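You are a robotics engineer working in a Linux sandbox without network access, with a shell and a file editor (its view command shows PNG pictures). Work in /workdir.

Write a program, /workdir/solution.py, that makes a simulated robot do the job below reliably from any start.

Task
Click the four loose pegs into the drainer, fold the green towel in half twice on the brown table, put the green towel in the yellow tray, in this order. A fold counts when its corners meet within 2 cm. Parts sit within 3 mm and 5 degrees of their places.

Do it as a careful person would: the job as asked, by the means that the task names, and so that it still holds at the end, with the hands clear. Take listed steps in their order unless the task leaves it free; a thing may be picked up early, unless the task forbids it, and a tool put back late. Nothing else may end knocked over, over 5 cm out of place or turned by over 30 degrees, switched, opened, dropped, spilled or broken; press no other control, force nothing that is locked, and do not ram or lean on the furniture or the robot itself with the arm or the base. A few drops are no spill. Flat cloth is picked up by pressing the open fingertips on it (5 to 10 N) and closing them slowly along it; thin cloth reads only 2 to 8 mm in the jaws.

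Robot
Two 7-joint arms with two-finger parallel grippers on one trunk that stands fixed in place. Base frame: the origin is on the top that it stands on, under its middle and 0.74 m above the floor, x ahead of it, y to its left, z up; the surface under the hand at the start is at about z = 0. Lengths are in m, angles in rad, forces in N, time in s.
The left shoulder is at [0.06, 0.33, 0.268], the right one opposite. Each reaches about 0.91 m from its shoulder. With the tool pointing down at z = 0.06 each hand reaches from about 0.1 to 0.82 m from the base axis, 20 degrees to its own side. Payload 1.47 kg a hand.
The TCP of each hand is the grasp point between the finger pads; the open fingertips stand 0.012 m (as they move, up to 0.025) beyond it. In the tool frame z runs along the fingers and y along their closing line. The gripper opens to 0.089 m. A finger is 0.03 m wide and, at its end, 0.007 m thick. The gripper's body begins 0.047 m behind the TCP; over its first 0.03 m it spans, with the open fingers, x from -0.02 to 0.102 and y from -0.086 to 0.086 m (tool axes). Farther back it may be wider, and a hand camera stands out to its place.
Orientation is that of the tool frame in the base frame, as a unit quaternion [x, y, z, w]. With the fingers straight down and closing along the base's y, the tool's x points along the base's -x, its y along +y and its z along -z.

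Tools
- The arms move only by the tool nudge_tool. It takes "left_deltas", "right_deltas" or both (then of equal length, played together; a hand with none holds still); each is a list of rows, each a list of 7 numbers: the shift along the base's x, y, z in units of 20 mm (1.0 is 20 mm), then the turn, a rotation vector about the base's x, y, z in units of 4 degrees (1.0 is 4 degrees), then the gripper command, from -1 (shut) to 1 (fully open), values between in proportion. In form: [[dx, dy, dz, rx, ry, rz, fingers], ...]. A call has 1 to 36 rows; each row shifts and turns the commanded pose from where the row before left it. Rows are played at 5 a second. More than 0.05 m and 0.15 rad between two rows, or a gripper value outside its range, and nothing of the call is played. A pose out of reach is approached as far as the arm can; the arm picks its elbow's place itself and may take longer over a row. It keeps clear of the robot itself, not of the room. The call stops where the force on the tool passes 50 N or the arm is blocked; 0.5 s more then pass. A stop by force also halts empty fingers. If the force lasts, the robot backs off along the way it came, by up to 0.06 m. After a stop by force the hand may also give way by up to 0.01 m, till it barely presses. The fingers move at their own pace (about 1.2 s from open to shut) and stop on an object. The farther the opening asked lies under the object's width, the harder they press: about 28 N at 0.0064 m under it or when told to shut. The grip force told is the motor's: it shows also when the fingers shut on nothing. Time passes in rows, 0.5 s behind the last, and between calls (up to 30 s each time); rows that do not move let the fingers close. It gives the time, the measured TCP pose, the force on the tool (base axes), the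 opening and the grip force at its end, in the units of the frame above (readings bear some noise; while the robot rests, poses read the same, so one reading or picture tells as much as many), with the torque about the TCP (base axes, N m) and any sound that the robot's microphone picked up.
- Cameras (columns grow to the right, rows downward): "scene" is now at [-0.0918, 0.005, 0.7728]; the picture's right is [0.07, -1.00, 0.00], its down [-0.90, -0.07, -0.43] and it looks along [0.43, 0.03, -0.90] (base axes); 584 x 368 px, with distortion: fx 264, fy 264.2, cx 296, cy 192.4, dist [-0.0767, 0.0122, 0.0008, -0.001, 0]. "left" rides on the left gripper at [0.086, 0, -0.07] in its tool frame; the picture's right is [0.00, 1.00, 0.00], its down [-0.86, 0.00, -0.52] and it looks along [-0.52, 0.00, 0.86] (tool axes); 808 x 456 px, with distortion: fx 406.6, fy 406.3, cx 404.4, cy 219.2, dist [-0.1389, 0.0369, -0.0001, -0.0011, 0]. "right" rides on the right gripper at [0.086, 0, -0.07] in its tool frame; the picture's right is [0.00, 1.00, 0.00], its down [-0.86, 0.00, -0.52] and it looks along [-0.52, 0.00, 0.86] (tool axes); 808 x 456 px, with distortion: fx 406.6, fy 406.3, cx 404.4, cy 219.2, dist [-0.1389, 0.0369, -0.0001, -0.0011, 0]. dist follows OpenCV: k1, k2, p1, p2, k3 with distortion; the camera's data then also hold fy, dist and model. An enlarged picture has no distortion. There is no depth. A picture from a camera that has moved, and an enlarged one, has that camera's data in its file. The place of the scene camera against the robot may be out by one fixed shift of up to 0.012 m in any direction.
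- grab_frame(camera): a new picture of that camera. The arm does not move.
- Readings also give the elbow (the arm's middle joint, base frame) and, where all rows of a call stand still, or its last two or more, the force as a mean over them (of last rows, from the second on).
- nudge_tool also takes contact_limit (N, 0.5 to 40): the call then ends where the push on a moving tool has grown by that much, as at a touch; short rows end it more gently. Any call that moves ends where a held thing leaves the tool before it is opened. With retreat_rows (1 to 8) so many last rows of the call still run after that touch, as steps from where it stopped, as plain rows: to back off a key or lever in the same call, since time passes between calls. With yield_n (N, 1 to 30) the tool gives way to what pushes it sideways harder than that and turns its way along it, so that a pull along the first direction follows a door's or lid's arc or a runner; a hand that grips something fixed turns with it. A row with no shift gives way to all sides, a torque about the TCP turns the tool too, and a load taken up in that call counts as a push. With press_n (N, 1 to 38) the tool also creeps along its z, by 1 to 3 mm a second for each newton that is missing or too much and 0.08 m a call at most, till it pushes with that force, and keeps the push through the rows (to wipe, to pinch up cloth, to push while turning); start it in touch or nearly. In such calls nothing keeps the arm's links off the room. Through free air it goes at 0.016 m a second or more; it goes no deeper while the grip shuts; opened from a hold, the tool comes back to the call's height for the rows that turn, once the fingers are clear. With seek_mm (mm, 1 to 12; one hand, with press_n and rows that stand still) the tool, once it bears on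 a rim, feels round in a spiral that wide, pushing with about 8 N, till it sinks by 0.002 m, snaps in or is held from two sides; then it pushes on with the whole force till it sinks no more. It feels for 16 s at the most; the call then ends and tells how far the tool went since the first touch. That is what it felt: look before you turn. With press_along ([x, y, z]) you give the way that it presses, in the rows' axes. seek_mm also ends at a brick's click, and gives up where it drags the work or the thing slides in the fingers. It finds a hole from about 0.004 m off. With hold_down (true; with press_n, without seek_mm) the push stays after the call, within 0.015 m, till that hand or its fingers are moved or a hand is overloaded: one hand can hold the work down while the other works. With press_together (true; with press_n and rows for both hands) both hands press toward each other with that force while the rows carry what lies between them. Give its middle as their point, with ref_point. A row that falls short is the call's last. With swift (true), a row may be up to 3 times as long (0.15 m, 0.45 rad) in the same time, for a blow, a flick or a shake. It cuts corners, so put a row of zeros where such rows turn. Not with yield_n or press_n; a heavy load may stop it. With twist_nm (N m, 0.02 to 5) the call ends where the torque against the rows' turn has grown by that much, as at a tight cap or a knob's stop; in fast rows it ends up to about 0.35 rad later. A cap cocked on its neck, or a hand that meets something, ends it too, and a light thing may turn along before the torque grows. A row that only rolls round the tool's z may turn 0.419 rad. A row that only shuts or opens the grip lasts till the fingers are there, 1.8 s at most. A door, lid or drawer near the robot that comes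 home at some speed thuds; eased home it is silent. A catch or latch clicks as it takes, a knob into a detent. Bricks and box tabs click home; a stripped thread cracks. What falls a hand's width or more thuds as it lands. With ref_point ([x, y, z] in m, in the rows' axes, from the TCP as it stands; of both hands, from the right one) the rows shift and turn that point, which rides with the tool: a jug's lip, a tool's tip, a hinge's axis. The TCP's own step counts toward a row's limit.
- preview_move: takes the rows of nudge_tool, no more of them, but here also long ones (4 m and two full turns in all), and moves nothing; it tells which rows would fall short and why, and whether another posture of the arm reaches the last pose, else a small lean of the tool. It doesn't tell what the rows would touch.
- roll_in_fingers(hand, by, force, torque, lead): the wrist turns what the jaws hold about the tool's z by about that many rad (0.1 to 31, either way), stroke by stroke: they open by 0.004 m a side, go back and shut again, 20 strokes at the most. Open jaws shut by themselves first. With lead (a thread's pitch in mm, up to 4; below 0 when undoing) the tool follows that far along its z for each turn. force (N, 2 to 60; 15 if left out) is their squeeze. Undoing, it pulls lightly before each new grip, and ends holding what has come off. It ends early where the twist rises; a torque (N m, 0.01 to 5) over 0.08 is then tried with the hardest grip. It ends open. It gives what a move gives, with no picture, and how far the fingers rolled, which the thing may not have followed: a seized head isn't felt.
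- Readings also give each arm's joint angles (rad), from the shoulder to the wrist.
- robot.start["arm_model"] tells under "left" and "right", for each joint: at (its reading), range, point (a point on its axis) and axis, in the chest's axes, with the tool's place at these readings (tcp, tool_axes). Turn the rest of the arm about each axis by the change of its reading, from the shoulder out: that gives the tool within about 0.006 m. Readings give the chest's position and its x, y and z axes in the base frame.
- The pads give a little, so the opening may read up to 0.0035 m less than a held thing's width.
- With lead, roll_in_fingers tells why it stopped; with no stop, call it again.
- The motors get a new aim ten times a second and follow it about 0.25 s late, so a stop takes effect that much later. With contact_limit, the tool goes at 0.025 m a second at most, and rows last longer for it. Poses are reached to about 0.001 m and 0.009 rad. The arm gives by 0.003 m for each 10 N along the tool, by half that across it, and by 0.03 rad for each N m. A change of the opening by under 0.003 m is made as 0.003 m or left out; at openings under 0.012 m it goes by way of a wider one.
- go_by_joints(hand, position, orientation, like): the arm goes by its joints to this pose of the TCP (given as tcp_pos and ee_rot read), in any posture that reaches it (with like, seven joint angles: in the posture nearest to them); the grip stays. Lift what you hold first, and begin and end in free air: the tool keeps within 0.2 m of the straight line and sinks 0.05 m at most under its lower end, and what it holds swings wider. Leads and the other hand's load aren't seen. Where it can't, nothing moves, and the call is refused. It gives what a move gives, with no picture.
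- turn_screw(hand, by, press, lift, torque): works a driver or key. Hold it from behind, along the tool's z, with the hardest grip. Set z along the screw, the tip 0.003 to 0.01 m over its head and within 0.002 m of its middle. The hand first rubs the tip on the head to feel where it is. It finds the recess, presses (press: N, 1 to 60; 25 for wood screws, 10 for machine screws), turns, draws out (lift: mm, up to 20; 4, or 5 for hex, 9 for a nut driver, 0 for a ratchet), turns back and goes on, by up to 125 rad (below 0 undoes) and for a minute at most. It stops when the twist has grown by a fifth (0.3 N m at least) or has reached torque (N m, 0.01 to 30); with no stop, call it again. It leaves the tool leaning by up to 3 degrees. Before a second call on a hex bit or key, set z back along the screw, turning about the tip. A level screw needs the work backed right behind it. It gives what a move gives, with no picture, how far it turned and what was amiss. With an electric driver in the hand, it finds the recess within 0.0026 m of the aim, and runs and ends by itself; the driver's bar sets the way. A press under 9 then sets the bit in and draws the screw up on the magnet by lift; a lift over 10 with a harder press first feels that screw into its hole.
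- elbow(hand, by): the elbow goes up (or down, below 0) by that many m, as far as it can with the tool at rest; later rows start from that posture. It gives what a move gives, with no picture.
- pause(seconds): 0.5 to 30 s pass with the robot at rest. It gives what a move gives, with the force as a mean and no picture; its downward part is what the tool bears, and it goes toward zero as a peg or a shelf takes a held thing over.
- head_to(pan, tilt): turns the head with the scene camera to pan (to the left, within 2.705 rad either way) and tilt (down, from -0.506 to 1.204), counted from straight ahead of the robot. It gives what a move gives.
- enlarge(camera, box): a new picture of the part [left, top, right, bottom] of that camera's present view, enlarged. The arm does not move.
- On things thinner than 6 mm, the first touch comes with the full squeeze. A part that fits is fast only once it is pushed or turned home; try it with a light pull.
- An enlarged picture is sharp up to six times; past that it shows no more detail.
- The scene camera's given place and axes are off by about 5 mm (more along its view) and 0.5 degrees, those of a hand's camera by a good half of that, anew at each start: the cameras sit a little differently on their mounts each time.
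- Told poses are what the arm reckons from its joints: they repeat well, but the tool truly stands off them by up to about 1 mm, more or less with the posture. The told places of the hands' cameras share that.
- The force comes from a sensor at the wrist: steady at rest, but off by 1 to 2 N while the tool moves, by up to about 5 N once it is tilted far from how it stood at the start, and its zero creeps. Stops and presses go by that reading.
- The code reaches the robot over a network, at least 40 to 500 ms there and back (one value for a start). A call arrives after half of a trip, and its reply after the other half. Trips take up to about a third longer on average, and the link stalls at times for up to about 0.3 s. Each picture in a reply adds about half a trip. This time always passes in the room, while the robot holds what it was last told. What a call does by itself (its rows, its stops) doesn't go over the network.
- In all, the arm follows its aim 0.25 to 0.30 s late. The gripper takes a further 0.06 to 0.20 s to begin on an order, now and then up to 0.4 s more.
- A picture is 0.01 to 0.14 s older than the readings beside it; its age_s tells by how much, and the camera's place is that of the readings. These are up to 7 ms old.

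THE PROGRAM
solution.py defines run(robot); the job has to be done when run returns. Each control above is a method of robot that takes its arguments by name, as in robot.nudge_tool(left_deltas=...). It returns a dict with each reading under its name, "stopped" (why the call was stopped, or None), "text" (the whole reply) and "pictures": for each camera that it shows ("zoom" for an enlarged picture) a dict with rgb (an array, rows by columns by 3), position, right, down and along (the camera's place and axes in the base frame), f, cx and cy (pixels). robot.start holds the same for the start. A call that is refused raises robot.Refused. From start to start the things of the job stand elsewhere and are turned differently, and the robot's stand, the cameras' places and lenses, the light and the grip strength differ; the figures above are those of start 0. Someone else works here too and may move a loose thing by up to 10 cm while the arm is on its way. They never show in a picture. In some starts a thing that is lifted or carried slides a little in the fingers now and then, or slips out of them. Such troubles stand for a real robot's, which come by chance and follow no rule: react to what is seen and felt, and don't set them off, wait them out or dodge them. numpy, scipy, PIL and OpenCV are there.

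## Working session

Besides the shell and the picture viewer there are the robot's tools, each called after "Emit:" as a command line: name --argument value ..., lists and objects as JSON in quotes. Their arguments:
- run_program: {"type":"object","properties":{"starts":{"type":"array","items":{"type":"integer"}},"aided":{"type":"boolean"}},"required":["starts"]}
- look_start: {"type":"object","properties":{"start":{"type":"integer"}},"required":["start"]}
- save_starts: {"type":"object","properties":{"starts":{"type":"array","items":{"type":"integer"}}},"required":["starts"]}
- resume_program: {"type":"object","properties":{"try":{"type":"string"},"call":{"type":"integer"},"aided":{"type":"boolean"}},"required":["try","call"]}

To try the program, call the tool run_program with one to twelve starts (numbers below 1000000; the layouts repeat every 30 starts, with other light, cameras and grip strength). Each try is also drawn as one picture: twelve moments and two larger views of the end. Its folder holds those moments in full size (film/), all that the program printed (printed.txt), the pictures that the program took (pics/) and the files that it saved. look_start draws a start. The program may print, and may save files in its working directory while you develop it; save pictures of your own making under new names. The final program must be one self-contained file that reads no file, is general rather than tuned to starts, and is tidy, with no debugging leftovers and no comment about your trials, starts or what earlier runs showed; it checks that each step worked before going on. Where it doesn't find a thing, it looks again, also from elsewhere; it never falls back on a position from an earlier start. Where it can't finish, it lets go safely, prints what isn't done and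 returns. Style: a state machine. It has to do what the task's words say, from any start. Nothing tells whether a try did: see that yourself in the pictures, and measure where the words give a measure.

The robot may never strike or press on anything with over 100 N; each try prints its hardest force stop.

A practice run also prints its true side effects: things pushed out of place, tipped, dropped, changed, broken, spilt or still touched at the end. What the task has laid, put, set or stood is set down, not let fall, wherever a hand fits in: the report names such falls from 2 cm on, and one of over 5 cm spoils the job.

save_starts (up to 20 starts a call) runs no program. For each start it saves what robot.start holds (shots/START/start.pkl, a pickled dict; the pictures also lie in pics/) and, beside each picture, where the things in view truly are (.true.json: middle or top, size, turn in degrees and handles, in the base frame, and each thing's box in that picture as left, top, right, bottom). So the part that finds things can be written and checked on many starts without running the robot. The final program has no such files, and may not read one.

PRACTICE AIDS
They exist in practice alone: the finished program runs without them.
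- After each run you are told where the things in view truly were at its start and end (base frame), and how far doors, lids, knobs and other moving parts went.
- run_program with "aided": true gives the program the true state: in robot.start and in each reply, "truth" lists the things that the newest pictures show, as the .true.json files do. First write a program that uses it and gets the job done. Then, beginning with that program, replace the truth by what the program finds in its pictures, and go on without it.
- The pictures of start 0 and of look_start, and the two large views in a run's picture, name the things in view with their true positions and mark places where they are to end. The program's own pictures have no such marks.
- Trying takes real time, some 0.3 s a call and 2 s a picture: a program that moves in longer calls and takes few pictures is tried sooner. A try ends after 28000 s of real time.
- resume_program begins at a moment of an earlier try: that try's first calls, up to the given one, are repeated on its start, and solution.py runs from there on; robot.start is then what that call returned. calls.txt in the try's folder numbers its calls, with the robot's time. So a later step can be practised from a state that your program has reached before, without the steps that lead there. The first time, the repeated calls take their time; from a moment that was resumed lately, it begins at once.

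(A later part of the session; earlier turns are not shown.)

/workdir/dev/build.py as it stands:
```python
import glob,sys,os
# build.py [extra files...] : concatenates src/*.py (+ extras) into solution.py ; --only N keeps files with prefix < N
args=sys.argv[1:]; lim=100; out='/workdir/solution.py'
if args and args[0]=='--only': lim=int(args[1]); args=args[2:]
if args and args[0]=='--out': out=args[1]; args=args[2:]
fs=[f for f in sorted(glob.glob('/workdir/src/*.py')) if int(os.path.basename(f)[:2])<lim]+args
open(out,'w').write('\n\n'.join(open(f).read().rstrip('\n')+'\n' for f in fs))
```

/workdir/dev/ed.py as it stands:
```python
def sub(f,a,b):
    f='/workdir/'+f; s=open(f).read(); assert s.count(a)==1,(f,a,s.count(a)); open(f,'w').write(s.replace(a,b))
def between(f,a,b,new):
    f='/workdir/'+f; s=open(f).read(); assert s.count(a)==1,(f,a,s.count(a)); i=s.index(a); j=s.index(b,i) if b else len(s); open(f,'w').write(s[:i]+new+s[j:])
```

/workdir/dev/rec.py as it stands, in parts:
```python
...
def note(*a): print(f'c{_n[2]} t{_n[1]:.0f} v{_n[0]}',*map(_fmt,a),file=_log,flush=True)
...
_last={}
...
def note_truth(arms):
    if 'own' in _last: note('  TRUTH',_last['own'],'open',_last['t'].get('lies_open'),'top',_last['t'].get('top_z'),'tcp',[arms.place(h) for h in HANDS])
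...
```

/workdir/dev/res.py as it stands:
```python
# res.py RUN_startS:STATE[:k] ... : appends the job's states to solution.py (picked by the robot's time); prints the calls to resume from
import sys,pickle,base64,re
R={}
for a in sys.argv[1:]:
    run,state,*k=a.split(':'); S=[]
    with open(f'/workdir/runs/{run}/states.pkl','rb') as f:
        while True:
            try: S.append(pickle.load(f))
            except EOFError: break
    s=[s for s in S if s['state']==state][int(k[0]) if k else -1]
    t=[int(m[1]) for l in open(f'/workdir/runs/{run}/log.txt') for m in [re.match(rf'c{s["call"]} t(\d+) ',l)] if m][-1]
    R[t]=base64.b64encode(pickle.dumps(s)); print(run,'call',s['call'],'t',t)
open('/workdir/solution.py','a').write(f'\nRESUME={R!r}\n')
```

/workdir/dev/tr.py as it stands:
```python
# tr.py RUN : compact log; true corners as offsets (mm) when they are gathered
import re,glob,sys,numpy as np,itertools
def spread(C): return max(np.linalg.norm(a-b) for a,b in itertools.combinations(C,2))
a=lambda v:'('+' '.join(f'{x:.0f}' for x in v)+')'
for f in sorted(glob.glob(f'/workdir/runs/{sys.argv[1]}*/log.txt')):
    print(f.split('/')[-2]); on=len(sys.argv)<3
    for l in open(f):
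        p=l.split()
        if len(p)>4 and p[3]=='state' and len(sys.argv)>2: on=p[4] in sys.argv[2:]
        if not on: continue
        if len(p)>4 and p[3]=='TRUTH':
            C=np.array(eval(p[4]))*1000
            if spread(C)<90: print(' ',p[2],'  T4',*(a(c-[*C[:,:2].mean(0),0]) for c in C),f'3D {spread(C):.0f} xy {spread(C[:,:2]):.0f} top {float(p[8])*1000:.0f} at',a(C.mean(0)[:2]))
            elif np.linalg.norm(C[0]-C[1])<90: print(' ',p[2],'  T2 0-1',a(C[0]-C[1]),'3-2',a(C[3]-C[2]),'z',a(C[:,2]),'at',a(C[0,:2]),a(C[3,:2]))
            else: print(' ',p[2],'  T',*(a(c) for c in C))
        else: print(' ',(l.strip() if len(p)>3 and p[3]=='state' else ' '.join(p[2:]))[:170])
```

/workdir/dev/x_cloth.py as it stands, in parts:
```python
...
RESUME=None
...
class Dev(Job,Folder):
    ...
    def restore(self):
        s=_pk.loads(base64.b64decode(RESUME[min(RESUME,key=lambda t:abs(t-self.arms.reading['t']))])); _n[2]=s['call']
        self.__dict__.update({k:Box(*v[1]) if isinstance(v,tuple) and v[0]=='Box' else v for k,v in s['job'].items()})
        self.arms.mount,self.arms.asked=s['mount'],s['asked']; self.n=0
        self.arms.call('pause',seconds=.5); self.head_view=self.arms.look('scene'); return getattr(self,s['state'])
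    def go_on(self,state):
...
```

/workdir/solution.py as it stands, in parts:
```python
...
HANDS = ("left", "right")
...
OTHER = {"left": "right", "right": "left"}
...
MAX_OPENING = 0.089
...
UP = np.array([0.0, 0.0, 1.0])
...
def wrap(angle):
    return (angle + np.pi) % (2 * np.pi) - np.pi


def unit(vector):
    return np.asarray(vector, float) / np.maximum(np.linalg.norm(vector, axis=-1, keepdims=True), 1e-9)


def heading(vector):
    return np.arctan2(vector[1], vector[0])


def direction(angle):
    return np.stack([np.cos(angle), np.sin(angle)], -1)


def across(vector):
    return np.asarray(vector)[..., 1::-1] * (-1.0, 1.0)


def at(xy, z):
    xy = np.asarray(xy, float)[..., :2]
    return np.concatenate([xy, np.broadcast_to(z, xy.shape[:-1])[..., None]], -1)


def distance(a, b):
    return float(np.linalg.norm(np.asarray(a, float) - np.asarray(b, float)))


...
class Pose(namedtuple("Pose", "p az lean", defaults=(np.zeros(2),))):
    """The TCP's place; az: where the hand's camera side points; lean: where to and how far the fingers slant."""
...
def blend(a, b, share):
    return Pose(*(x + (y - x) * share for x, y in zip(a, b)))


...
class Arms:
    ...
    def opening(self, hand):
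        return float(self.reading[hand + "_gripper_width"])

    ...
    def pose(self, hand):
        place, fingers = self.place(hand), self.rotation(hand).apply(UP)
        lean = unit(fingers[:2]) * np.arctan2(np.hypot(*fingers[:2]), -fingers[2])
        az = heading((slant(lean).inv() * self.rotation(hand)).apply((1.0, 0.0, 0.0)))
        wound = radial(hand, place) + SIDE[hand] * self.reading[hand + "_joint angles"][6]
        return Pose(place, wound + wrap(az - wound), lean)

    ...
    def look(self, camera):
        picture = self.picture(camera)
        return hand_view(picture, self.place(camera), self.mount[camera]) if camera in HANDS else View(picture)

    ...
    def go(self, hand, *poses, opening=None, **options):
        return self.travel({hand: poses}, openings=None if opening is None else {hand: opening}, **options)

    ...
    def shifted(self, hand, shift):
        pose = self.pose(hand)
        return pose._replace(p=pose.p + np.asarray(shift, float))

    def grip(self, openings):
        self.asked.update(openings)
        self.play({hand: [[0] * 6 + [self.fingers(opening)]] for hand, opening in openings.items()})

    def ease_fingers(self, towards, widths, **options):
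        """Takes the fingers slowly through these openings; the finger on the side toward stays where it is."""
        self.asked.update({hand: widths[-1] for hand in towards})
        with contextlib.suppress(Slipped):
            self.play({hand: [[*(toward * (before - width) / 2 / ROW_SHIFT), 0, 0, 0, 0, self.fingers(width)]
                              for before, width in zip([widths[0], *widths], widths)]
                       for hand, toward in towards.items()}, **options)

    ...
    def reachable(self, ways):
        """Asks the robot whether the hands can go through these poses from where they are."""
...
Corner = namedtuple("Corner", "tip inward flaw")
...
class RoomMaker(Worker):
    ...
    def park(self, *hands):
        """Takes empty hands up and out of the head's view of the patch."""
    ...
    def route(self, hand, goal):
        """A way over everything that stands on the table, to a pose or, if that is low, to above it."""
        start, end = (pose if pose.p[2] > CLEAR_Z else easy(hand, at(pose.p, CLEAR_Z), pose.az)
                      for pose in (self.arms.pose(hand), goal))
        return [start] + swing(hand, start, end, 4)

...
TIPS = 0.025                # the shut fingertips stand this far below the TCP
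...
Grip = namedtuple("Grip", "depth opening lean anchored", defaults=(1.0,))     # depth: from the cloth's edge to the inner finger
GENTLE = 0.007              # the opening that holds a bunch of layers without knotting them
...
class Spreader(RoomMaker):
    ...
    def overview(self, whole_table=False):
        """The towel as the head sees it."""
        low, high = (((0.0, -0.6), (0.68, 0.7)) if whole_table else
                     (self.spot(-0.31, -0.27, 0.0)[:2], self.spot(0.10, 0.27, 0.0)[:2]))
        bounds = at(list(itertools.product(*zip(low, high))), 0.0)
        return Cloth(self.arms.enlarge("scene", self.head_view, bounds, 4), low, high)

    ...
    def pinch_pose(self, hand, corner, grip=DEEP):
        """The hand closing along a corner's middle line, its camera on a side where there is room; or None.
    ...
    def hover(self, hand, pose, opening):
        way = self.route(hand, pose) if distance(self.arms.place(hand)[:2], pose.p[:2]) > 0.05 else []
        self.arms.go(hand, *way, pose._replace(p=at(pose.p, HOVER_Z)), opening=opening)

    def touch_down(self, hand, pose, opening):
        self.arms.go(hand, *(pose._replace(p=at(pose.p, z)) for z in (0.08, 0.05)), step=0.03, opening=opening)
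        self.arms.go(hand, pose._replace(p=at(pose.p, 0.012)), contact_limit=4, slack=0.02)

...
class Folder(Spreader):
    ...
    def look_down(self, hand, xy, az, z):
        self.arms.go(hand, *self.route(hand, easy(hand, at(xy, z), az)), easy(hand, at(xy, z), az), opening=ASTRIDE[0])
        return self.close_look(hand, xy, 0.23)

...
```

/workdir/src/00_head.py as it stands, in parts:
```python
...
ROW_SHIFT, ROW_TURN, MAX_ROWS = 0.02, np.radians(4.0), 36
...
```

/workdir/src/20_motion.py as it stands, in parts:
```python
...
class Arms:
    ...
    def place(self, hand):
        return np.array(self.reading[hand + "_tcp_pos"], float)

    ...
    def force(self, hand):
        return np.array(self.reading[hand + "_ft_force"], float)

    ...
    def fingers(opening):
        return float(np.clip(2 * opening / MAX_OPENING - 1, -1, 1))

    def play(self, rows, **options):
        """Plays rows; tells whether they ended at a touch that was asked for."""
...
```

```bash
cd /workdir; cat dev/x_two.py; for r in 032 033 034 035 036 037; do python dev/tr.py $r fold_twice carry | cut -c1-150; done; cat src/58_room.py; pip list 2>/dev/null | head -30
```

```text
class Exp2(Exp):
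    def fold_twice(self):
        arms=self.arms; hand='left'; self.park(*HANDS)
        for cells,force,op,step in TRIALS:
            self.overview(); own=_last['own']; a=(own[0]+own[1])[:2]/2; b=(own[2]+own[3])[:2]/2; u=unit(b-a); az=heading(u)-np.pi/2
            xy=(a+.0264*cells*u if cells>0 else b+.0264*cells*u)-.016*direction(az); p=Pose(at(xy,TIPS),az)
            self.hover(hand,p,op); self.touch_down(hand,p,op)
            arms.ease_fingers({hand:np.zeros(2)},np.arange(op,.025,-step),press_n=force,press_along=[0,0,-1])
            v=arms.look(hand); note(cells,force,op,arms.place(hand),arms.force(hand),arms.opening(hand)); note_truth(arms)
            arms.ease_fingers({hand:np.zeros(2)},[*np.arange(arms.asked[hand],.0115,-step),GENTLE],press_n=force,press_along=[0,0,-1])
            note(arms.place(hand),arms.force(hand),arms.opening(hand))
            with contextlib.suppress(Slipped): arms.go(hand,arms.shifted(hand,.004*UP),slack=.02)
            arms.grip({hand:0.}); arms.go(hand,arms.shifted(hand,.015*UP),slack=.02); arms.look(hand); note('w',arms.opening(hand)); note_truth(arms)
            arms.go(hand,arms.shifted(hand,-.03*UP),contact_limit=4,slack=.03)
            arms.ease_fingers({hand:np.zeros(2)},np.linspace(.005,.065,14),press_n=6,press_along=[0,0,-1])
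            arms.go(hand,arms.shifted(hand,.03*UP),slack=.02); arms.look(hand); note_truth(arms)
TRIALS=[(7,8,.046,.004),(4,16,.046,.004),(-4,3,.046,.003)]
def run(robot):
    j=Exp2(robot); j.go_on(j.restore() if RESUME else j.begin)
032_start145
  c257 t440 v10 state fold_twice 142
  v11   T2 0-1 (-5 -3 -2) 3-2 (-5 -4 -1) z (1 3 2 1) at (413 -187) (415 187)
  v11 box ([0.3606,0.0062] 1.562 [0.3817,0.1404]) 0.0511
  v12 sides [-0.1813,0.1916]
  v12 nipped (([0.3605,0.001,0.027] 0.0023))
  v13   T4 (1 -2 34) (9 -14 47) (30 28 42) (-39 -11 26) 3D 81 xy 79 top 242 at (365 -150)
  c271 t475 v13 state carry 233
  v15   T4 (4 -3 1) (8 -1 2) (30 18 1) (-42 -13 9) 3D 78 xy 77 top 25 at (374 -67)
  v15 box ([0.3373,0.031] 1.458 [0.2106,0.159]) 0.02927
  v16 pinched left (0.036 0.05 6 1) (0.0256 0.0106 11.4 0.0076) [0.3451,0.0935,0.0294] w 0.0076
  v17   T4 (2 -3 54) (6 -11 68) (31 22 67) (-38 -8 46) 3D 78 xy 75 top 258 at (361 -18)
  v18   T4 (11 -4 5) (-1 6 5) (-23 35 6) (12 -37 14) 3D 80 xy 80 top 44 at (418 370)
  v18 stopped stopped in row 5 (left hand): the arm was blocked (forearm on something outside); the commanded pose is now the measured one
  v18 SETBACK stopped in row 5 (left hand): the arm was blocked (forearm on something outside); the commanded pose is now the measured one
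  v19   T4 (11 -4 5) (-1 7 5) (-23 35 6) (13 -37 13) 3D 81 xy 80 top 30 at (418 370)
033_start145
  c259 t441 v1 state fold_twice 105
  v2   T2 0-1 (-5 -3 -2) 3-2 (-5 -4 -1) z (1 3 2 1) at (413 -187) (415 187)
  v2 box ([0.3608,0.0061] 1.566 [0.3813,0.1392]) 0.05085
  v3 sides [-0.1808,0.1911]
  v3 nipped (([0.3602,0.0019,0.027] 0.0033))
  v4   T4 (-10 -6 30) (0 -8 62) (10 21 62) (-1 -6 62) 3D 46 xy 34 top 246 at (403 -147)
  c273 t476 v4 state carry 182
  v6   T4 (-10 -28 1) (-0 3 1) (10 16 1) (-0 10 2) 3D 48 xy 48 top 32 at (406 -49)
  v6 box ([0.3486,0.0386] 1.515 [0.2193,0.1517]) 0.0286
  v7 pinched left (0.036 0.05 6 1) (0.0254 0.0063 8 0.0043) [0.3522,0.1013,0.0288] w 0.0033
  v8   T4 (-8 -4 61) (-3 -6 93) (10 14 88) (1 -6 93) 3D 37 xy 25 top 275 at (400 -2)
  v9   T4 (30 -7 5) (0 3 5) (-19 8 5) (-11 -3 6) 3D 51 xy 51 top 47 at (409 387)
  v10   T4 (30 -7 5) (-0 3 5) (-18 8 5) (-11 -3 6) 3D 50 xy 50 top 35 at (409 387)
034_start145
  c259 t441 v1 state fold_twice 7
  v2   T2 0-1 (-5 -3 -2) 3-2 (-5 -4 -1) z (1 3 2 1) at (413 -187) (415 187)
  v2 box ([0.3608,0.0061] 1.566 [0.3813,0.1392]) 0.05084
  v3 sides [-0.1808,0.1911]
  v3 nipped (([0.3088,0.0009,0.0276] 0.0036))
  v4   T2 0-1 (-4 -6 -2) 3-2 (-4 -3 -1) z (1 3 2 1) at (405 -182) (408 166)
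  v4 nipped (([0.3611,0.0009,0.0276] 0.0036))
  v5   T4 (-6 -1 44) (-2 -10 60) (8 21 75) (0 -9 75) 3D 40 xy 33 top 246 at (396 -140)
  c281 t492 v5 state carry 127
  v6   T4 (-3 -22 1) (1 -9 4) (6 22 1) (-3 10 1) 3D 45 xy 45 top 22 at (400 -39)
  v6 box ([0.3417,0.0497] 1.536 [0.2113,0.1466]) 0.02894
035_start145
  c259 t441 v1 state fold_twice 7
  v2   T2 0-1 (-5 -3 -2) 3-2 (-5 -4 -1) z (1 3 2 1) at (413 -187) (415 187)
  v2 box ([0.3608,0.0061] 1.566 [0.3813,0.1392]) 0.05084
  v3 sides [-0.1808,0.1911]
  v3 nipped (([0.3091,0.0013,0.0287] 0.004))
  v4   T2 0-1 (-3 -6 -2) 3-2 (-4 -4 -1) z (1 3 2 1) at (402 -177) (404 164)
  v5   T2 0-1 (-3 -7 -2) 3-2 (-4 -3 -1) z (1 3 2 1) at (402 -177) (404 164)
  v6   T2 0-1 (-4 -7 -2) 3-2 (-4 -3 -1) z (1 3 2 1) at (402 -178) (404 164)
  v6 clamped 0.0033
  v7   T2 0-1 (-4 -7 -2) 3-2 (-5 -1 -2) z (1 3 3 1) at (402 -178) (411 155)
  v8   T4 (-4 -4 28) (-21 -7 51) (24 21 71) (2 -10 63) 3D 57 xy 53 top 239 at (396 -145)
  v9   T4 (-2 -27 1) (-18 -9 3) (25 27 1) (-4 8 1) 3D 60 xy 60 top 29 at (395 -50)
  c286 t512 v9 state carry 161
  v10   T4 (-13 -31 1) (0 16 4) (21 18 1) (-8 -2 1) 3D 60 xy 60 top 40 at (400 -34)
  v10 box ([0.3449,0.0498] 1.695 [0.2294,0.1457]) 0.02859
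036_start145
  c259 t441 v1 state fold_twice 6
  v3 7 8 0.046 [0.4021,-0.0004,0.0271] [-0.9,0.6,9.] 0.0264
  v3   T2 0-1 (-6 -6 -1) 3-2 (-7 -2 -2) z (1 2 3 1) at (418 -182) (425 177)
  v3 [0.4017,-0.0006,0.027] [-0.3,-0.6,6.3] 0.0059
  v4 w 0.0023
  v4   T2 0-1 (-12 -17 0) 3-2 (-18 10 0) z (1 1 1 1) at (419 -182) (426 177)
  v5   T2 0-1 (-12 -17 -1) 3-2 (-18 10 -1) z (1 2 2 1) at (418 -186) (425 178)
  v7 4 16 0.046 [0.4148,-0.0745,0.0271] [-0.8,0.2,15.6] 0.0267
  v7   T2 0-1 (-11 -18 0) 3-2 (-18 10 0) z (1 1 1 1) at (427 -182) (431 169)
  v7 [0.4147,-0.0747,0.0273] [-1.4,0.6,17.3] 0.0099
  v8 w 0.005
  v8   T2 0-1 (-10 -20 -2) 3-2 (-18 10 0) z (1 3 1 1) at (431 -174) (433 163)
  v9   T2 0-1 (-10 -20 -3) 3-2 (-17 11 -2) z (1 4 3 1) at (423 -193) (434 164)
  v11 -4 3 0.046 [0.4226,0.0541,0.0278] [-0.5,-0.5,3.2] 0.0261
  v11   T2 0-1 (-10 -20 -3) 3-2 (-17 12 0) z (1 4 1 1) at (423 -193) (440 155)
  v11 [0.4219,0.0537,0.0278] [-0.9,-0.4,3.] 0.0099
  v12 w 0.004
  v12   T2 0-1 (-11 -19 -2) 3-2 (-16 18 0) z (1 3 1 1) at (423 -193) (453 135)
  v13   T2 0-1 (-11 -20 -1) 3-2 (-17 13 -2) z (1 2 3 1) at (423 -193) (446 160)
037_start145
  c259 t441 v1 state fold_twice 8
  v2   T2 0-1 (-5 -3 -2) 3-2 (-5 -4 -1) z (1 3 2 1) at (413 -187) (415 187)
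  v2 box ([0.3608,0.0061] 1.566 [0.3813,0.1392]) 0.05084
  v3 sides [-0.1808,0.1911]
  v3 gentle (0.0076)
  v3 nipped (([0.3692,0.0009,0.0266] 0.0033))
  v4   T2 0-1 (-8 -17 -2) 3-2 (-5 -2 -1) z (1 3 2 1) at (418 -167) (423 156)
  v5   T4 (-6 -2 31) (-0 -8 64) (8 16 62) (-1 -6 62) 3D 38 xy 25 top 247 at (399 -142)
  v6   T4 (-8 -26 1) (-1 4 3) (13 18 1) (-3 5 1) 3D 49 xy 49 top 47 at (400 -69)
  c276 t482 v6 state carry 102
  v7   T4 (-8 -26 1) (-0 4 3) (12 18 1) (-4 5 1) 3D 49 xy 49 top 38 at (400 -69)
  v7 box ([0.3438,0.0173] 1.571 [0.2175,0.1455]) 0.02746
# ---------------------------------------------------------------- the job: room for the towel
CLEAR_Z = 0.19              # at this height the fingers clear the drainer's pegs
PATCH = np.array([0.28, 0.45])      # the free table that the towel needs
RIM_GRIP_Z, RIM_OPENING = 0.036, 0.026


def spread_over(box):
    return box.place(box.size * np.array(list(itertools.product(np.linspace(-0.5, 0.5, 13), repeat=2))))


class RoomMaker(Worker):
    """Chooses a free patch of table for the towel; slides the tray out of it and, later, back."""

    def __init__(self, robot):
        super().__init__(robot)
        self.far = self.mid = self.tray_home = None

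    def spot(self, ahead, left, z):
        """A place counted from the middle of the patch's far edge."""
        return np.array([self.far + ahead, self.mid + left, z])

    def park(self, *hands):
        """Takes empty hands up and out of the head's view of the patch."""
        arms = self.arms
        rests = {hand: easy(hand, (0.36, SIDE[hand] * max(SIDE[hand] * self.mid + 0.38, 0.22), 0.26), 0.0) for hand in hands}
        ways = {hand: self.route(hand, rest) for hand, rest in rests.items() if distance(arms.place(hand), rest.p) > 0.01}
        if ways:
            arms.travel(ways)
        for hand in hands:
            if abs(arms.reading[hand + "_joint angles"][2]) > 0.5:
                note("posture", hand, arms.reading[hand + "_joint angles"])
                arms.take_posture(hand, rests[hand])

    def route(self, hand, goal):
        """A way over everything that stands on the table, to a pose or, if that is low, to above it."""
        start, end = (pose if pose.p[2] > CLEAR_Z else easy(hand, at(pose.p, CLEAR_Z), pose.az)
                      for pose in (self.arms.pose(hand), goal))
        return [start] + swing(hand, start, end, 4)

    def tray_hand(self):
        return "left" if self.tray.centre[1] > self.drainer.centre[1] else "right"

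    def tray_place(self, patch):
        """The nearest place for the tray that is outside the patch and handy for its arm; or None."""
        base, outline = BASE[self.tray_hand()], spread_over(self.tray)
        shifts = sorted(itertools.product(np.arange(0, 0.16, 0.015), SIDE[self.tray_hand()] * np.arange(0, 0.36, 0.015)),
                        key=lambda shift: np.hypot(*shift))
        for shift in np.array(shifts):
            moved = self.tray._replace(centre=self.tray.centre + shift)
            if (patch.outside(outline + shift).min() > 0 and distance(moved.centre, base) > 0.268
                    and self.table.outside(outline + shift).max() < 0.03
                    and (not shift.any() or moved.outside(base) > 0.085)):
                return moved
        return None

    def make_room(self):
        self.far = min(self.table.centre[0] + TABLE_SIZE[0] / 2 - 0.045, 0.44)
        fixed = np.concatenate([spread_over(box) for box in (self.drainer, self.block)])
        plans = []
        for mid in np.arange(-0.33, 0.335, 0.01):
            patch = Box(np.array([self.far - 0.11, mid]), 0.0, PATCH)
            between = (mid - self.drainer.centre[1]) * SIDE[self.tray_hand()] > 0
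            place = between and patch.outside(fixed).min() > 0 and self.tray_place(patch)
            if place:
                slide = distance(place.centre, self.tray.centre)
                elbow_room = min(patch.outside(spread_over(self.drainer)).min(), 0.015)
                plans.append((abs(mid) + 0.3 * slide + 0.08 * (slide > 0) - 3 * elbow_room, mid, place))
        if not plans:
            raise Setback("there is no room for the towel")
        _, self.mid, place = min(plans, key=lambda plan: plan[0])
        note("plan", self.far, self.mid, "tray", self.tray.centre, "->", place.centre)
        if distance(place.centre, self.tray.centre) > 0:
            self.slide_tray(place.centre)
        return self.take_corner

    def look_at_tray(self):
        """Finds the tray afresh with the hand's camera; gives the view."""
        hand = self.tray_hand()
        for outward in (0.08, 0.14):
            place = self.tray.centre + outward * direction(radial(hand, self.tray.centre))
            place[1] = np.clip(place[1], *(self.table.centre[1] + np.array([-0.55, 0.55])))
            self.arms.go(hand, *self.route(hand, easy(hand, at(place, 0.33))), opening=MAX_OPENING)
            view = self.arms.look(hand)
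            tray = find_tray([view], self.table)
            if tray:
                self.tray = tray
                return view
        raise Setback("the tray is no longer where it was")

    def slide_tray(self, goal):
        """Takes the tray by its rim, where the towel is not in the way, and slides it to the goal."""
        arms, hand = self.arms, self.tray_hand()
        view = self.look_at_tray()
        self.tray_home = self.tray_home or self.tray
        shift = goal - self.tray.centre
        way = [np.zeros(2), shift * ((1, 0) if shift[0] > 0 else (0, 1)), shift]
        towel = Cloth(view, self.tray.centre - 0.24, self.tray.centre + 0.24, 0.002, z=0.012)
        grips = []
        for axis, sign, share, turn in itertools.product((0, 1), (-1, 1), (-0.25, 0.0, 0.25), (-1, 1)):
            xy = self.tray.place((TRAY_SIZE - 0.004) * np.roll((sign / 2, share), axis))
            az = self.tray.yaw + (axis + turn) * np.pi / 2
            reaches = [distance(xy + step, BASE[hand]) for step in way]
            twist = max(abs(wrap(az - radial(hand, xy + step))) for step in way)
            ends = [Box(xy + step, az, None).place([(0.105, 0.0), (0.0, 0.07), (0.0, -0.07)]) for step in way]
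            if 0.225 < min(reaches) and max(reaches) < 0.66 and twist < 2.1 and self.has_room(np.concatenate(ends)):
                free = np.linalg.norm(towel.outline - xy, axis=1).min() * (-1 if towel.covers(xy) else 1)
                grips.append((min(free, 0.04) - 0.01 * abs(share) - 0.002 * twist, xy, az))
        if not grips:
            raise Setback("the tray's rim cannot be reached")
        _, xy, az = max(grips, key=lambda grip: grip[0])
        arms.go(hand, easy(hand, at(xy, 0.15), az), Pose(at(xy, 0.06), az), opening=RIM_OPENING)
        if arms.go(hand, Pose(at(xy, RIM_GRIP_Z), az), contact_limit=5):
            raise Setback("the fingers met something at the tray's rim")
        arms.grip({hand: 0.0})
        note("rim", xy, az, arms.opening(hand), arms.force(hand))
        if not 0.0005 < arms.opening(hand) < 0.008:
            raise Setback("the fingers missed the tray's rim")
        arms.go(hand, *(Pose(at(xy + step, RIM_GRIP_Z + 0.001), az) for step in way[1:]), step=0.012)
        note("slid", arms.force(hand))
        arms.grip({hand: RIM_OPENING})
        arms.go(hand, arms.shifted(hand, 0.1 * UP), step=0.03)
        self.tray = self.tray._replace(centre=goal)
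        self.look_at_tray()
        note("tray now", self.tray.centre - goal, self.tray.yaw)
        if distance(self.tray.centre, goal) > 0.02:
            raise Setback("the tray did not follow")

    def has_room(self, points):
        """Whether parts of a low hand may be there: clear of the drainer's pegs and of walls behind the table."""
        return (self.drainer._replace(size=RACK_SIZE).outside(points).min() > 0 and points[:, 0].max() < 0.59
                and np.abs(points[:, 1] - self.table.centre[1]).max() < TABLE_SIZE[1] / 2)
```

```bash
cd /workdir
cat > dev/x_end.py <<'E'
class Exp3(Exp):
    def snap(self,hand,xy,r=.09):
        v=self.arms.look(hand); note_truth(self.arms)
    def side(self,hand,xy,az,z=.10,lean=25):
        d=direction(az); p=Pose(at(xy+.09*d,z),az,-np.radians(lean)*d)
        if self.arms.reachable({hand:[*self.route(hand,p),p]}):
            self.arms.go(hand,*self.route(hand,p),p,opening=MAX_OPENING,slack=.03); self.arms.look(hand); note('side'); note_truth(self.arms)
        else: note('no side view')
    def fold_twice(self):
        arms=self.arms; hand=P['hand']; other=OTHER[hand]; self.park(*HANDS); self.overview(); own=_last['own']; note_truth(arms)
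        a,b=(own[0]+own[1])[:2]/2,(own[2]+own[3])[:2]/2
        if (a[1]>b[1])!=(P['end']>0): a,b=b,a
        u=unit(b-a); v=across(u)*-np.sign(across(u)[0]); g=P['grip']
        if P['s'] is None: w0,w1,s=unit(u+v),unit(-u+v),0.
        else: w0,w1,s=u,-u,P['s']
        corner=Corner(a+s*v,heading(w0),0.); pose=self.pinch_pose(hand,corner,g); self.hover(hand,pose,g.opening)
        self.touch_down(hand,pose,g.opening)
        arms.ease_fingers({hand:w0},[*np.arange(g.opening,.0125,-.004),GENTLE],press_n=P['force'],press_along=[0,0,-1]); note('gentle',arms.opening(hand))
        with contextlib.suppress(Slipped): arms.go(hand,arms.shifted(hand,.004*UP),slack=.02)
        arms.grip({hand:0.}); note('w',arms.opening(hand)); self.snap(hand,a)
        self.overview(); own=_last['own']; b=min([(own[0]+own[1])[:2]/2,(own[2]+own[3])[:2]/2],key=lambda c:distance(c,b))
        start=Pose(at(corner.tip+g.depth*w0,TIPS+.004),pose.az); lean=np.radians(P['lean'])
        hinge=b+s*v+g.depth*w1-P['over']*w1
        finish=Pose(at(hinge,.012)+TIPS*np.r_[-np.sin(lean)*w1,np.cos(lean)],pose.az+wrap(heading(-w1)-heading(w0)),lean*w1)
        R=distance(start.p,finish.p)/2; A=np.linspace(0,np.pi,13)[1:]
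        arc=[blend(start,finish,(1-np.cos(t))/2) for t in A]
        arc=[p._replace(p=p.p+P['rise']*R*np.sin(t)*UP,lean=lean*w1*np.clip((t-1.2)/1.6,0,1)) for p,t in zip(arc,A)]
        arms.go(hand,*arc[:6],step=.012); self.overview(); note_truth(arms); arms.go(hand,*arc[6:],step=.012); self.snap(hand,b); self.overview()
        arms.grip({hand:.014}); back=np.r_[-np.sin(lean)*w1,np.cos(lean)]
        with contextlib.suppress(Slipped): arms.go(hand,arms.shifted(hand,.03*(back-.3*UP)),arms.shifted(hand,.06*back),step=.008)
        self.park(hand); self.overview(); note_truth(arms); c=_last['own'].mean(0)[:2]
        h='left' if c[1]>0 else 'right'
        self.look_down(h,c-.08*u+.05*v,0.,.2); self.side(h,c-.03*u+.03*v,heading(u-1.2*v))
P=dict(hand='left',end=-1,s=None,grip=Grip(.036,.05,4.),force=12,lean=40,over=0.,rise=.8)
def run(robot):
    j=Exp3(robot); j.go_on(j.restore() if RESUME else j.begin)
E
cat > dev/b.sh <<'E'
#!/bin/bash
# b.sh XFILE RESUMES... : experiment build
cd /workdir; x=$1; shift; python dev/build.py dev/rec.py dev/x_cloth.py dev/x_line.py dev/$x.py && python dev/res.py "$@" && python -m py_compile solution.py
E
chmod +x dev/b.sh; dev/b.sh x_end 032_start145:fold_twice; cat dev/vw.py
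```

```text
032_start145 call 257 t 440
# vw.py cols width run:n,n,n run:n ...  -> view/a.png  (true corners marked when known)
from sv import *; from mont import *
ns=load_src(); ims=[];lab=[]; w=int(sys.argv[2])
for a in sys.argv[3:]:
    run,ns_=a.split(':'); R=recs(run); idx=[]
    for n in ns_.split(','): idx+=list(range(int(n.split('-')[0]),int(n.split('-')[-1])+1))
    for n in idx:
        if n in R:
            im=R[n]['pic']['rgb'][:,:,::-1].copy(); k=w/im.shape[1]; im=cv2.resize(im,(w,int(k*im.shape[0])),interpolation=cv2.INTER_AREA)
            for t in R[n].get('truth') or []:
                if 'own_corners' in t:
                    for i,p in enumerate(view_of(ns,R[n]).project(np.array(t['own_corners']))*k):
                        if abs(p).max()<3000: p=tuple(int(v) for v in p); cv2.circle(im,p,3,(0,0,255),-1); cv2.putText(im,str(i),(p[0]+4,p[1]),0,.45,(255,255,255),1)
            ims.append(im); lab.append(f"{run.split('start')[-1]}:{n} {R[n]['cam']}")
cv2.imwrite('/workdir/view/a.png',mont(ims,int(sys.argv[1]),lab))
```

Emit:
resume_program --try "032_start145" --call 257 --aided true

```text
start 145: the program ran to its end; ended at 530 s after 33 calls; force stops 0; side effects: none; picture: runs/038_start145/film.png
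truly, at the start (base frame, m): drainer peg middle [0.409, -0.459, 0.061], turned 93.0 degrees; drainer peg middle [0.359, -0.461, 0.061], turned 93.0 degrees; drainer peg middle [0.407, -0.409, 0.061], turned 93.0 degrees; drainer peg middle [0.357, -0.411, 0.061], turned 93.0 degrees; green towel middle [0.281, -0.208, 0.022], its own corners [[0.377, -0.173, 0.001], [0.276, -0.16, 0.001], [0.162, -0.212, 0.001], [0.24, -0.176, 0.03]], 17% lying open; brown table top [0.165, -0.17, 0.0], turned -90.0 degrees; yellow tray top [0.226, 0.142, 0.004], turned -94.0 degrees; peg block middle [0.383, -0.435, 0.01], turned 93.0 degrees; glassware drainer middle [0.225, -0.455, 0.064], turned 90.0 degrees; yellow tray middle [0.226, 0.142, 0.011], turned 86.0 degrees
truly, at the end (base frame, m): drainer peg middle [0.225, -0.484, 0.073], turned 59.0 degrees; drainer peg middle [0.281, -0.426, 0.073], turned 92.0 degrees; drainer peg middle [0.281, -0.484, 0.073], turned 71.0 degrees; drainer peg middle [0.224, -0.426, 0.073], turned 77.0 degrees; green towel middle [0.355, 0.107, 0.013], its own corners [[0.407, 0.18, 0.028], [0.409, 0.183, 0.026], [0.421, 0.187, 0.004], [0.416, 0.183, 0.001]], 21% lying open; brown table top [0.165, -0.17, 0.0], turned -90.0 degrees; yellow tray top [0.333, 0.338, 0.004], turned -94.0 degrees; yellow tray middle [0.333, 0.338, 0.011], turned 86.0 degrees; peg block middle [0.383, -0.434, 0.01], turned 93.0 degrees; glassware drainer middle [0.225, -0.455, 0.064], turned 90.0 degrees
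```

```bash
cd /workdir; python dev/tr.py 038; cd dev; python vw.py 3 520 038_start145:3-11
```

```text
038_start145
  c259 t441 v1 state fold_twice 8
  v2   T2 0-1 (-5 -3 -2) 3-2 (-5 -4 -1) z (1 3 2 1) at (413 -187) (415 187)
  v2 gentle 0.0069
  v2 w 0.0026
  v3   T2 0-1 (-6 -5 -6) 3-2 (-5 -4 -1) z (1 7 2 1) at (392 -166) (416 182)
  v5   T2 0-1 (-8 -1 -5) 3-2 (-5 -4 -1) z (138 143 2 1) at (391 2) (416 182)
  v6   T4 (-13 -14 13) (-8 -12 18) (13 16 3) (8 12 1) 3D 41 xy 40 top 46 at (408 172)
  v8   T4 (-6 -3 28) (-4 -0 26) (8 4 4) (3 -0 1) 3D 29 xy 16 top 45 at (413 183)
  v10 side
  v10   T4 (-6 -3 28) (-4 -0 26) (8 4 4) (3 -0 1) 3D 29 xy 16 top 45 at (413 183)
```

View /workdir/view/a.png

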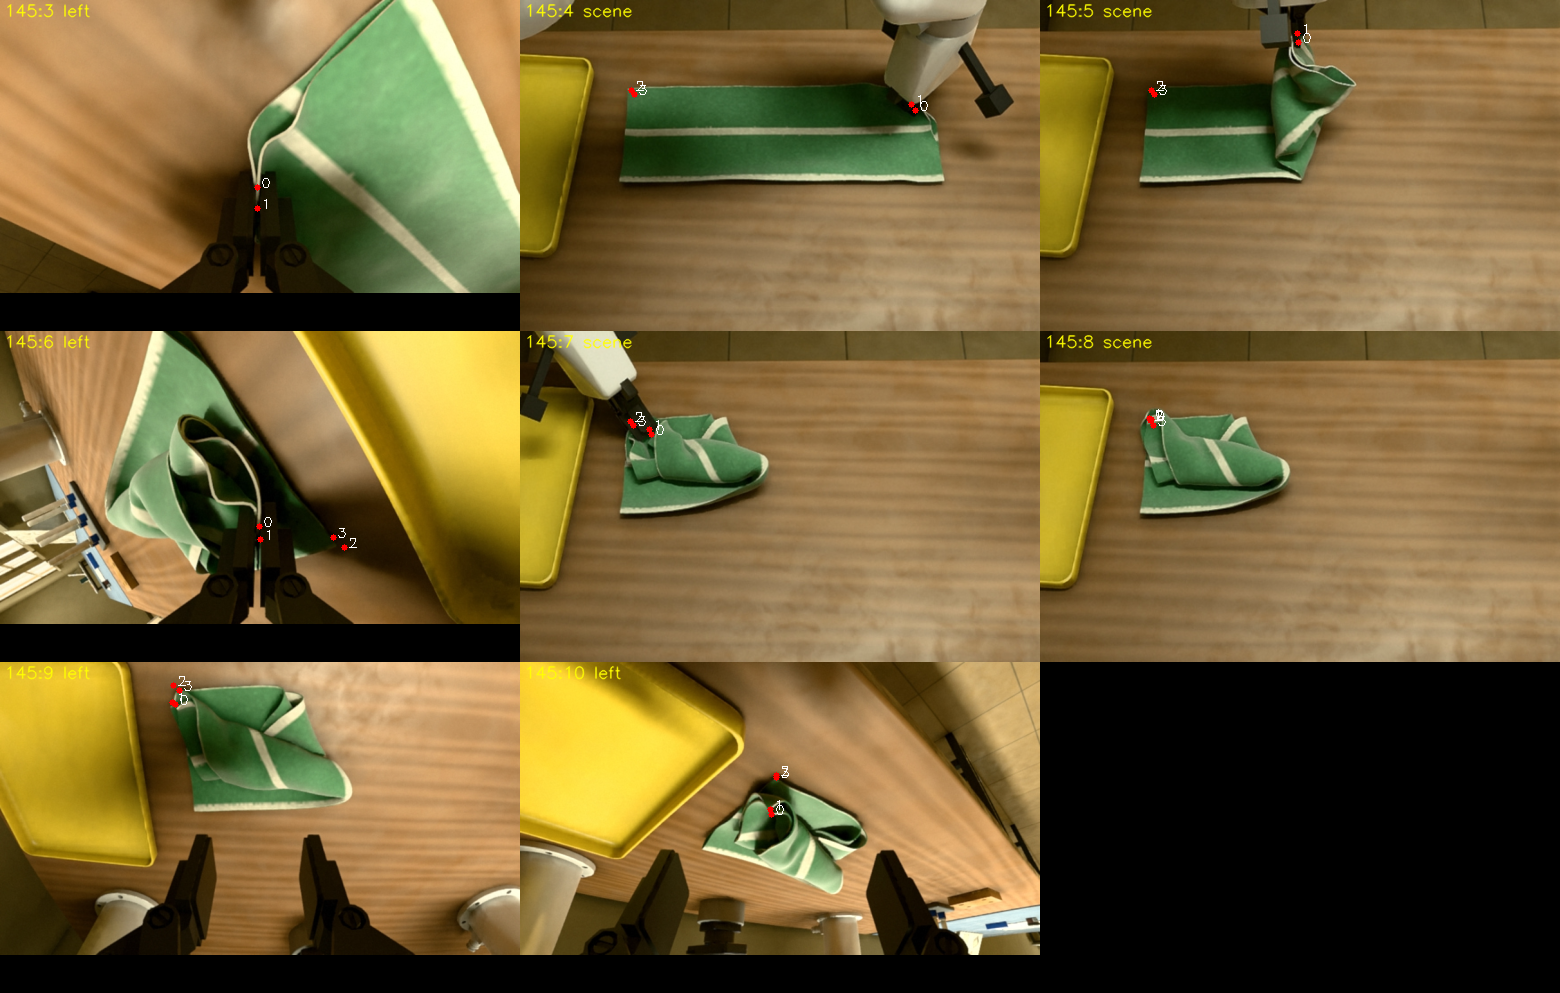

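```bash
cd /workdir; sed -i "s/^P=dict.*/P=dict(hand='left',end=-1,s=.053,grip=Grip(.036,.05,4.),force=12,lean=40,over=0.,rise=.85)/" dev/x_end.py; dev/b.sh x_end 032_start145:fold_twice
```

```text
032_start145 call 257 t 440
```

Emit:
resume_program --try "032_start145" --call 257 --aided true

```text
start 145: the program ran to its end; ended at 488 s after 27 calls; force stops 0; side effects: none; picture: runs/039_start145/film.png
truly, at the start (base frame, m): drainer peg middle [0.409, -0.459, 0.061], turned 93.0 degrees; drainer peg middle [0.359, -0.461, 0.061], turned 93.0 degrees; drainer peg middle [0.407, -0.409, 0.061], turned 93.0 degrees; drainer peg middle [0.357, -0.411, 0.061], turned 93.0 degrees; green towel middle [0.281, -0.208, 0.022], its own corners [[0.377, -0.173, 0.001], [0.276, -0.16, 0.001], [0.162, -0.212, 0.001], [0.24, -0.176, 0.03]], 17% lying open; brown table top [0.165, -0.17, 0.0], turned -90.0 degrees; yellow tray top [0.226, 0.142, 0.004], turned -94.0 degrees; peg block middle [0.383, -0.435, 0.01], turned 93.0 degrees; glassware drainer middle [0.225, -0.455, 0.064], turned 90.0 degrees; yellow tray middle [0.226, 0.142, 0.011], turned 86.0 degrees
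truly, at the end (base frame, m): drainer peg middle [0.225, -0.484, 0.073], turned 59.0 degrees; drainer peg middle [0.281, -0.426, 0.073], turned 92.0 degrees; drainer peg middle [0.281, -0.484, 0.073], turned 71.0 degrees; drainer peg middle [0.224, -0.426, 0.073], turned 77.0 degrees; green towel middle [0.338, 0.345, 0.02], its own corners [[0.256, 0.332, 0.005], [0.398, 0.342, 0.015], [0.417, 0.212, 0.012], [0.412, 0.208, 0.018]], 34% lying open; brown table top [0.165, -0.17, 0.0], turned -90.0 degrees; yellow tray top [0.333, 0.338, 0.004], turned -94.0 degrees; yellow tray middle [0.333, 0.338, 0.011], turned 86.0 degrees; peg block middle [0.383, -0.434, 0.01], turned 93.0 degrees; glassware drainer middle [0.225, -0.455, 0.064], turned 90.0 degrees
```

```bash
cd /workdir; python dev/tr.py 039; cd dev; python vw.py 3 520 039_start145:3,5,6,8,9,10
```

```text
039_start145
  c259 t441 v1 state fold_twice 6
  v2   T2 0-1 (-5 -3 -2) 3-2 (-5 -4 -1) z (1 3 2 1) at (413 -187) (415 187)
  v2 gentle 0.0079
  v2 w 0.0053
  v3   T2 0-1 (-3 7 -3) 3-2 (-5 -3 -1) z (2 5 2 1) at (411 -160) (416 186)
  v5   T2 0-1 (-3 7 -4) 3-2 (-6 -3 -1) z (140 144 2 1) at (412 0) (415 186)
  v6   T4 (-2 -21 12) (2 -24 21) (2 25 3) (-2 21 1) 3D 52 xy 49 top 53 at (416 166)
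  v8   T (310 326 65) (411 368 232) (417 212 14) (412 209 20)
  v10 side
  v10   T (256 332 5) (398 342 15) (417 212 12) (412 208 18)
```

View /workdir/view/a.png

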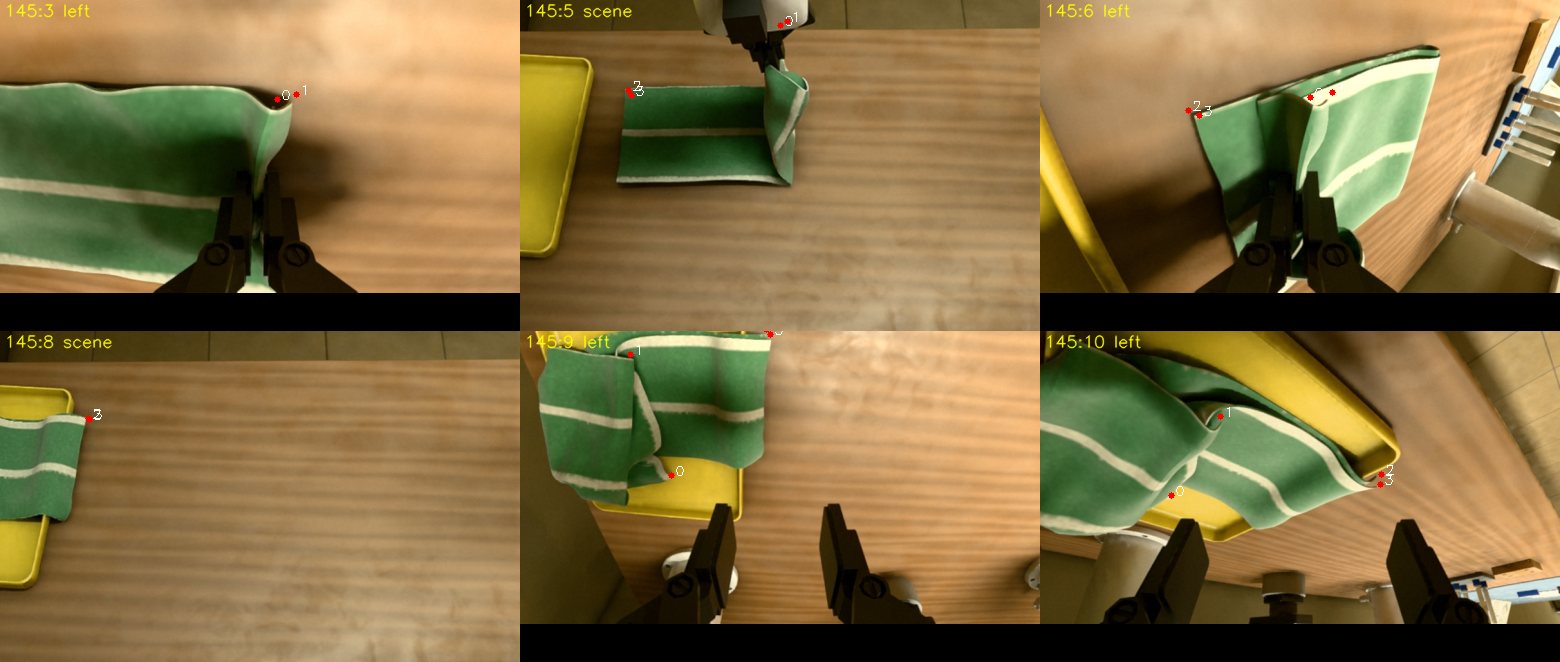

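```bash
cd /workdir; python - <<'E'
import sys; sys.path.insert(0,'dev')
from ed import *
between('dev/x_end.py',"        arms.grip({hand:.014})","P=dict",'''        back=np.r_[-np.sin(lean)*w1,np.cos(lean)]; upper=np.r_[np.cos(lean)*w1,np.sin(lean)]
        W=np.linspace(.005,.045,6); arms.asked[hand]=W[-1]
        with contextlib.suppress(Slipped): arms.play({hand:[[*(upper*.004/ROW_SHIFT),0,0,0,arms.fingers(w)] for w in W[1:]]})
        self.snap(hand,b)
        with contextlib.suppress(Slipped): arms.go(hand,arms.shifted(hand,.04*(back-.3*UP)),arms.shifted(hand,.08*back),step=.008)
        arms.go(hand,Pose(at(b+s*v+.04*w1,.13),finish.az)); self.snap(hand,b)
        for s_ in P['strokes']:
            self.stroke(hand,b+s_*v+P['from_']*w1,w1,finish.az); arms.go(hand,Pose(at(b+s*v+.04*w1,.13),finish.az),opening=MAX_OPENING); self.snap(hand,b)
        c=_last['own'].mean(0)[:2]; self.side(hand,c-.03*u+.03*v,heading(u-1.2*v))
    def stroke(self,hand,xy,d,az,force=7,width=.075):
        arms=self.arms; start=Pose(at(xy,.055),az,-np.radians(3)*d)
        arms.go(hand,start._replace(p=at(start.p,.09)),opening=.0); arms.grip({hand:0.}); arms.go(hand,start)
        arms.go(hand,start._replace(p=at(start.p,.012)),contact_limit=4,slack=.03); note('touch',arms.place(hand))
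        arms.ease_fingers({hand:d},np.linspace(0,width,20),press_n=force,press_along=[0,0,-1]); note('ironed',arms.place(hand),arms.force(hand))
        arms.go(hand,arms.shifted(hand,.03*UP),step=.01,slack=.02)
''')
sub('dev/x_end.py',"rise=.85)","rise=.85,strokes=(.018,.065,.112),from_=.075)")
E
cat dev/ed.py; tail -22 dev/x_end.py | cut -c1-120; dev/b.sh x_end 032_start145:fold_twice
```

```text
def sub(f,a,b):
    f='/workdir/'+f; s=open(f).read(); assert s.count(a)==1,(f,a,s.count(a)); open(f,'w').write(s.replace(a,b))
def between(f,a,b,new):
    f='/workdir/'+f; s=open(f).read(); assert s.count(a)==1,(f,a,s.count(a)); i=s.index(a); j=s.index(b,i) if b else len(s); open(f,'w').write(s[:i]+new+s[j:])
        R=distance(start.p,finish.p)/2; A=np.linspace(0,np.pi,13)[1:]
        arc=[blend(start,finish,(1-np.cos(t))/2) for t in A]
        arc=[p._replace(p=p.p+P['rise']*R*np.sin(t)*UP,lean=lean*w1*np.clip((t-1.2)/1.6,0,1)) for p,t in zip(arc,A)]
        arms.go(hand,*arc[:6],step=.012); self.overview(); note_truth(arms); arms.go(hand,*arc[6:],step=.012); self.snap
        back=np.r_[-np.sin(lean)*w1,np.cos(lean)]; upper=np.r_[np.cos(lean)*w1,np.sin(lean)]
        W=np.linspace(.005,.045,6); arms.asked[hand]=W[-1]
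        with contextlib.suppress(Slipped): arms.play({hand:[[*(upper*.004/ROW_SHIFT),0,0,0,arms.fingers(w)] for w in W[1
        self.snap(hand,b)
        with contextlib.suppress(Slipped): arms.go(hand,arms.shifted(hand,.04*(back-.3*UP)),arms.shifted(hand,.08*back),
        arms.go(hand,Pose(at(b+s*v+.04*w1,.13),finish.az)); self.snap(hand,b)
        for s_ in P['strokes']:
            self.stroke(hand,b+s_*v+P['from_']*w1,w1,finish.az); arms.go(hand,Pose(at(b+s*v+.04*w1,.13),finish.az),openi
        c=_last['own'].mean(0)[:2]; self.side(hand,c-.03*u+.03*v,heading(u-1.2*v))
    def stroke(self,hand,xy,d,az,force=7,width=.075):
        arms=self.arms; start=Pose(at(xy,.055),az,-np.radians(3)*d)
        arms.go(hand,start._replace(p=at(start.p,.09)),opening=.0); arms.grip({hand:0.}); arms.go(hand,start)
        arms.go(hand,start._replace(p=at(start.p,.012)),contact_limit=4,slack=.03); note('touch',arms.place(hand))
        arms.ease_fingers({hand:d},np.linspace(0,width,20),press_n=force,press_along=[0,0,-1]); note('ironed',arms.place
        arms.go(hand,arms.shifted(hand,.03*UP),step=.01,slack=.02)
P=dict(hand='left',end=-1,s=.053,grip=Grip(.036,.05,4.),force=12,lean=40,over=0.,rise=.85,strokes=(.018,.065,.112),from_
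def run(robot):
    j=Exp3(robot); j.go_on(j.restore() if RESUME else j.begin)
032_start145 call 257 t 440
```

Emit:
resume_program --try "032_start145" --call 257 --aided true

```text
start 145: the program ran to its end; ended at 525 s after 50 calls; force stops 0; side effects: none; picture: runs/040_start145/film.png
truly, at the start (base frame, m): drainer peg middle [0.409, -0.459, 0.061], turned 93.0 degrees; drainer peg middle [0.359, -0.461, 0.061], turned 93.0 degrees; drainer peg middle [0.407, -0.409, 0.061], turned 93.0 degrees; drainer peg middle [0.357, -0.411, 0.061], turned 93.0 degrees; green towel middle [0.281, -0.208, 0.022], its own corners [[0.377, -0.173, 0.001], [0.276, -0.16, 0.001], [0.162, -0.212, 0.001], [0.24, -0.176, 0.03]], 17% lying open; brown table top [0.165, -0.17, 0.0], turned -90.0 degrees; yellow tray top [0.226, 0.142, 0.004], turned -94.0 degrees; peg block middle [0.383, -0.435, 0.01], turned 93.0 degrees; glassware drainer middle [0.225, -0.455, 0.064], turned 90.0 degrees; yellow tray middle [0.226, 0.142, 0.011], turned 86.0 degrees
truly, at the end (base frame, m): drainer peg middle [0.225, -0.484, 0.073], turned 59.0 degrees; drainer peg middle [0.281, -0.426, 0.073], turned 92.0 degrees; drainer peg middle [0.281, -0.484, 0.073], turned 71.0 degrees; drainer peg middle [0.224, -0.426, 0.073], turned 77.0 degrees; green towel middle [0.357, 0.114, 0.004], its own corners [[0.419, 0.205, 0.018], [0.423, 0.207, 0.017], [0.421, 0.195, 0.002], [0.417, 0.192, 0.001]], 28% lying open; brown table top [0.165, -0.17, 0.0], turned -90.0 degrees; yellow tray top [0.333, 0.338, 0.004], turned -94.0 degrees; yellow tray middle [0.333, 0.338, 0.011], turned 86.0 degrees; peg block middle [0.383, -0.434, 0.01], turned 93.0 degrees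; glassware drainer middle [0.225, -0.455, 0.064], turned 90.0 degrees
```

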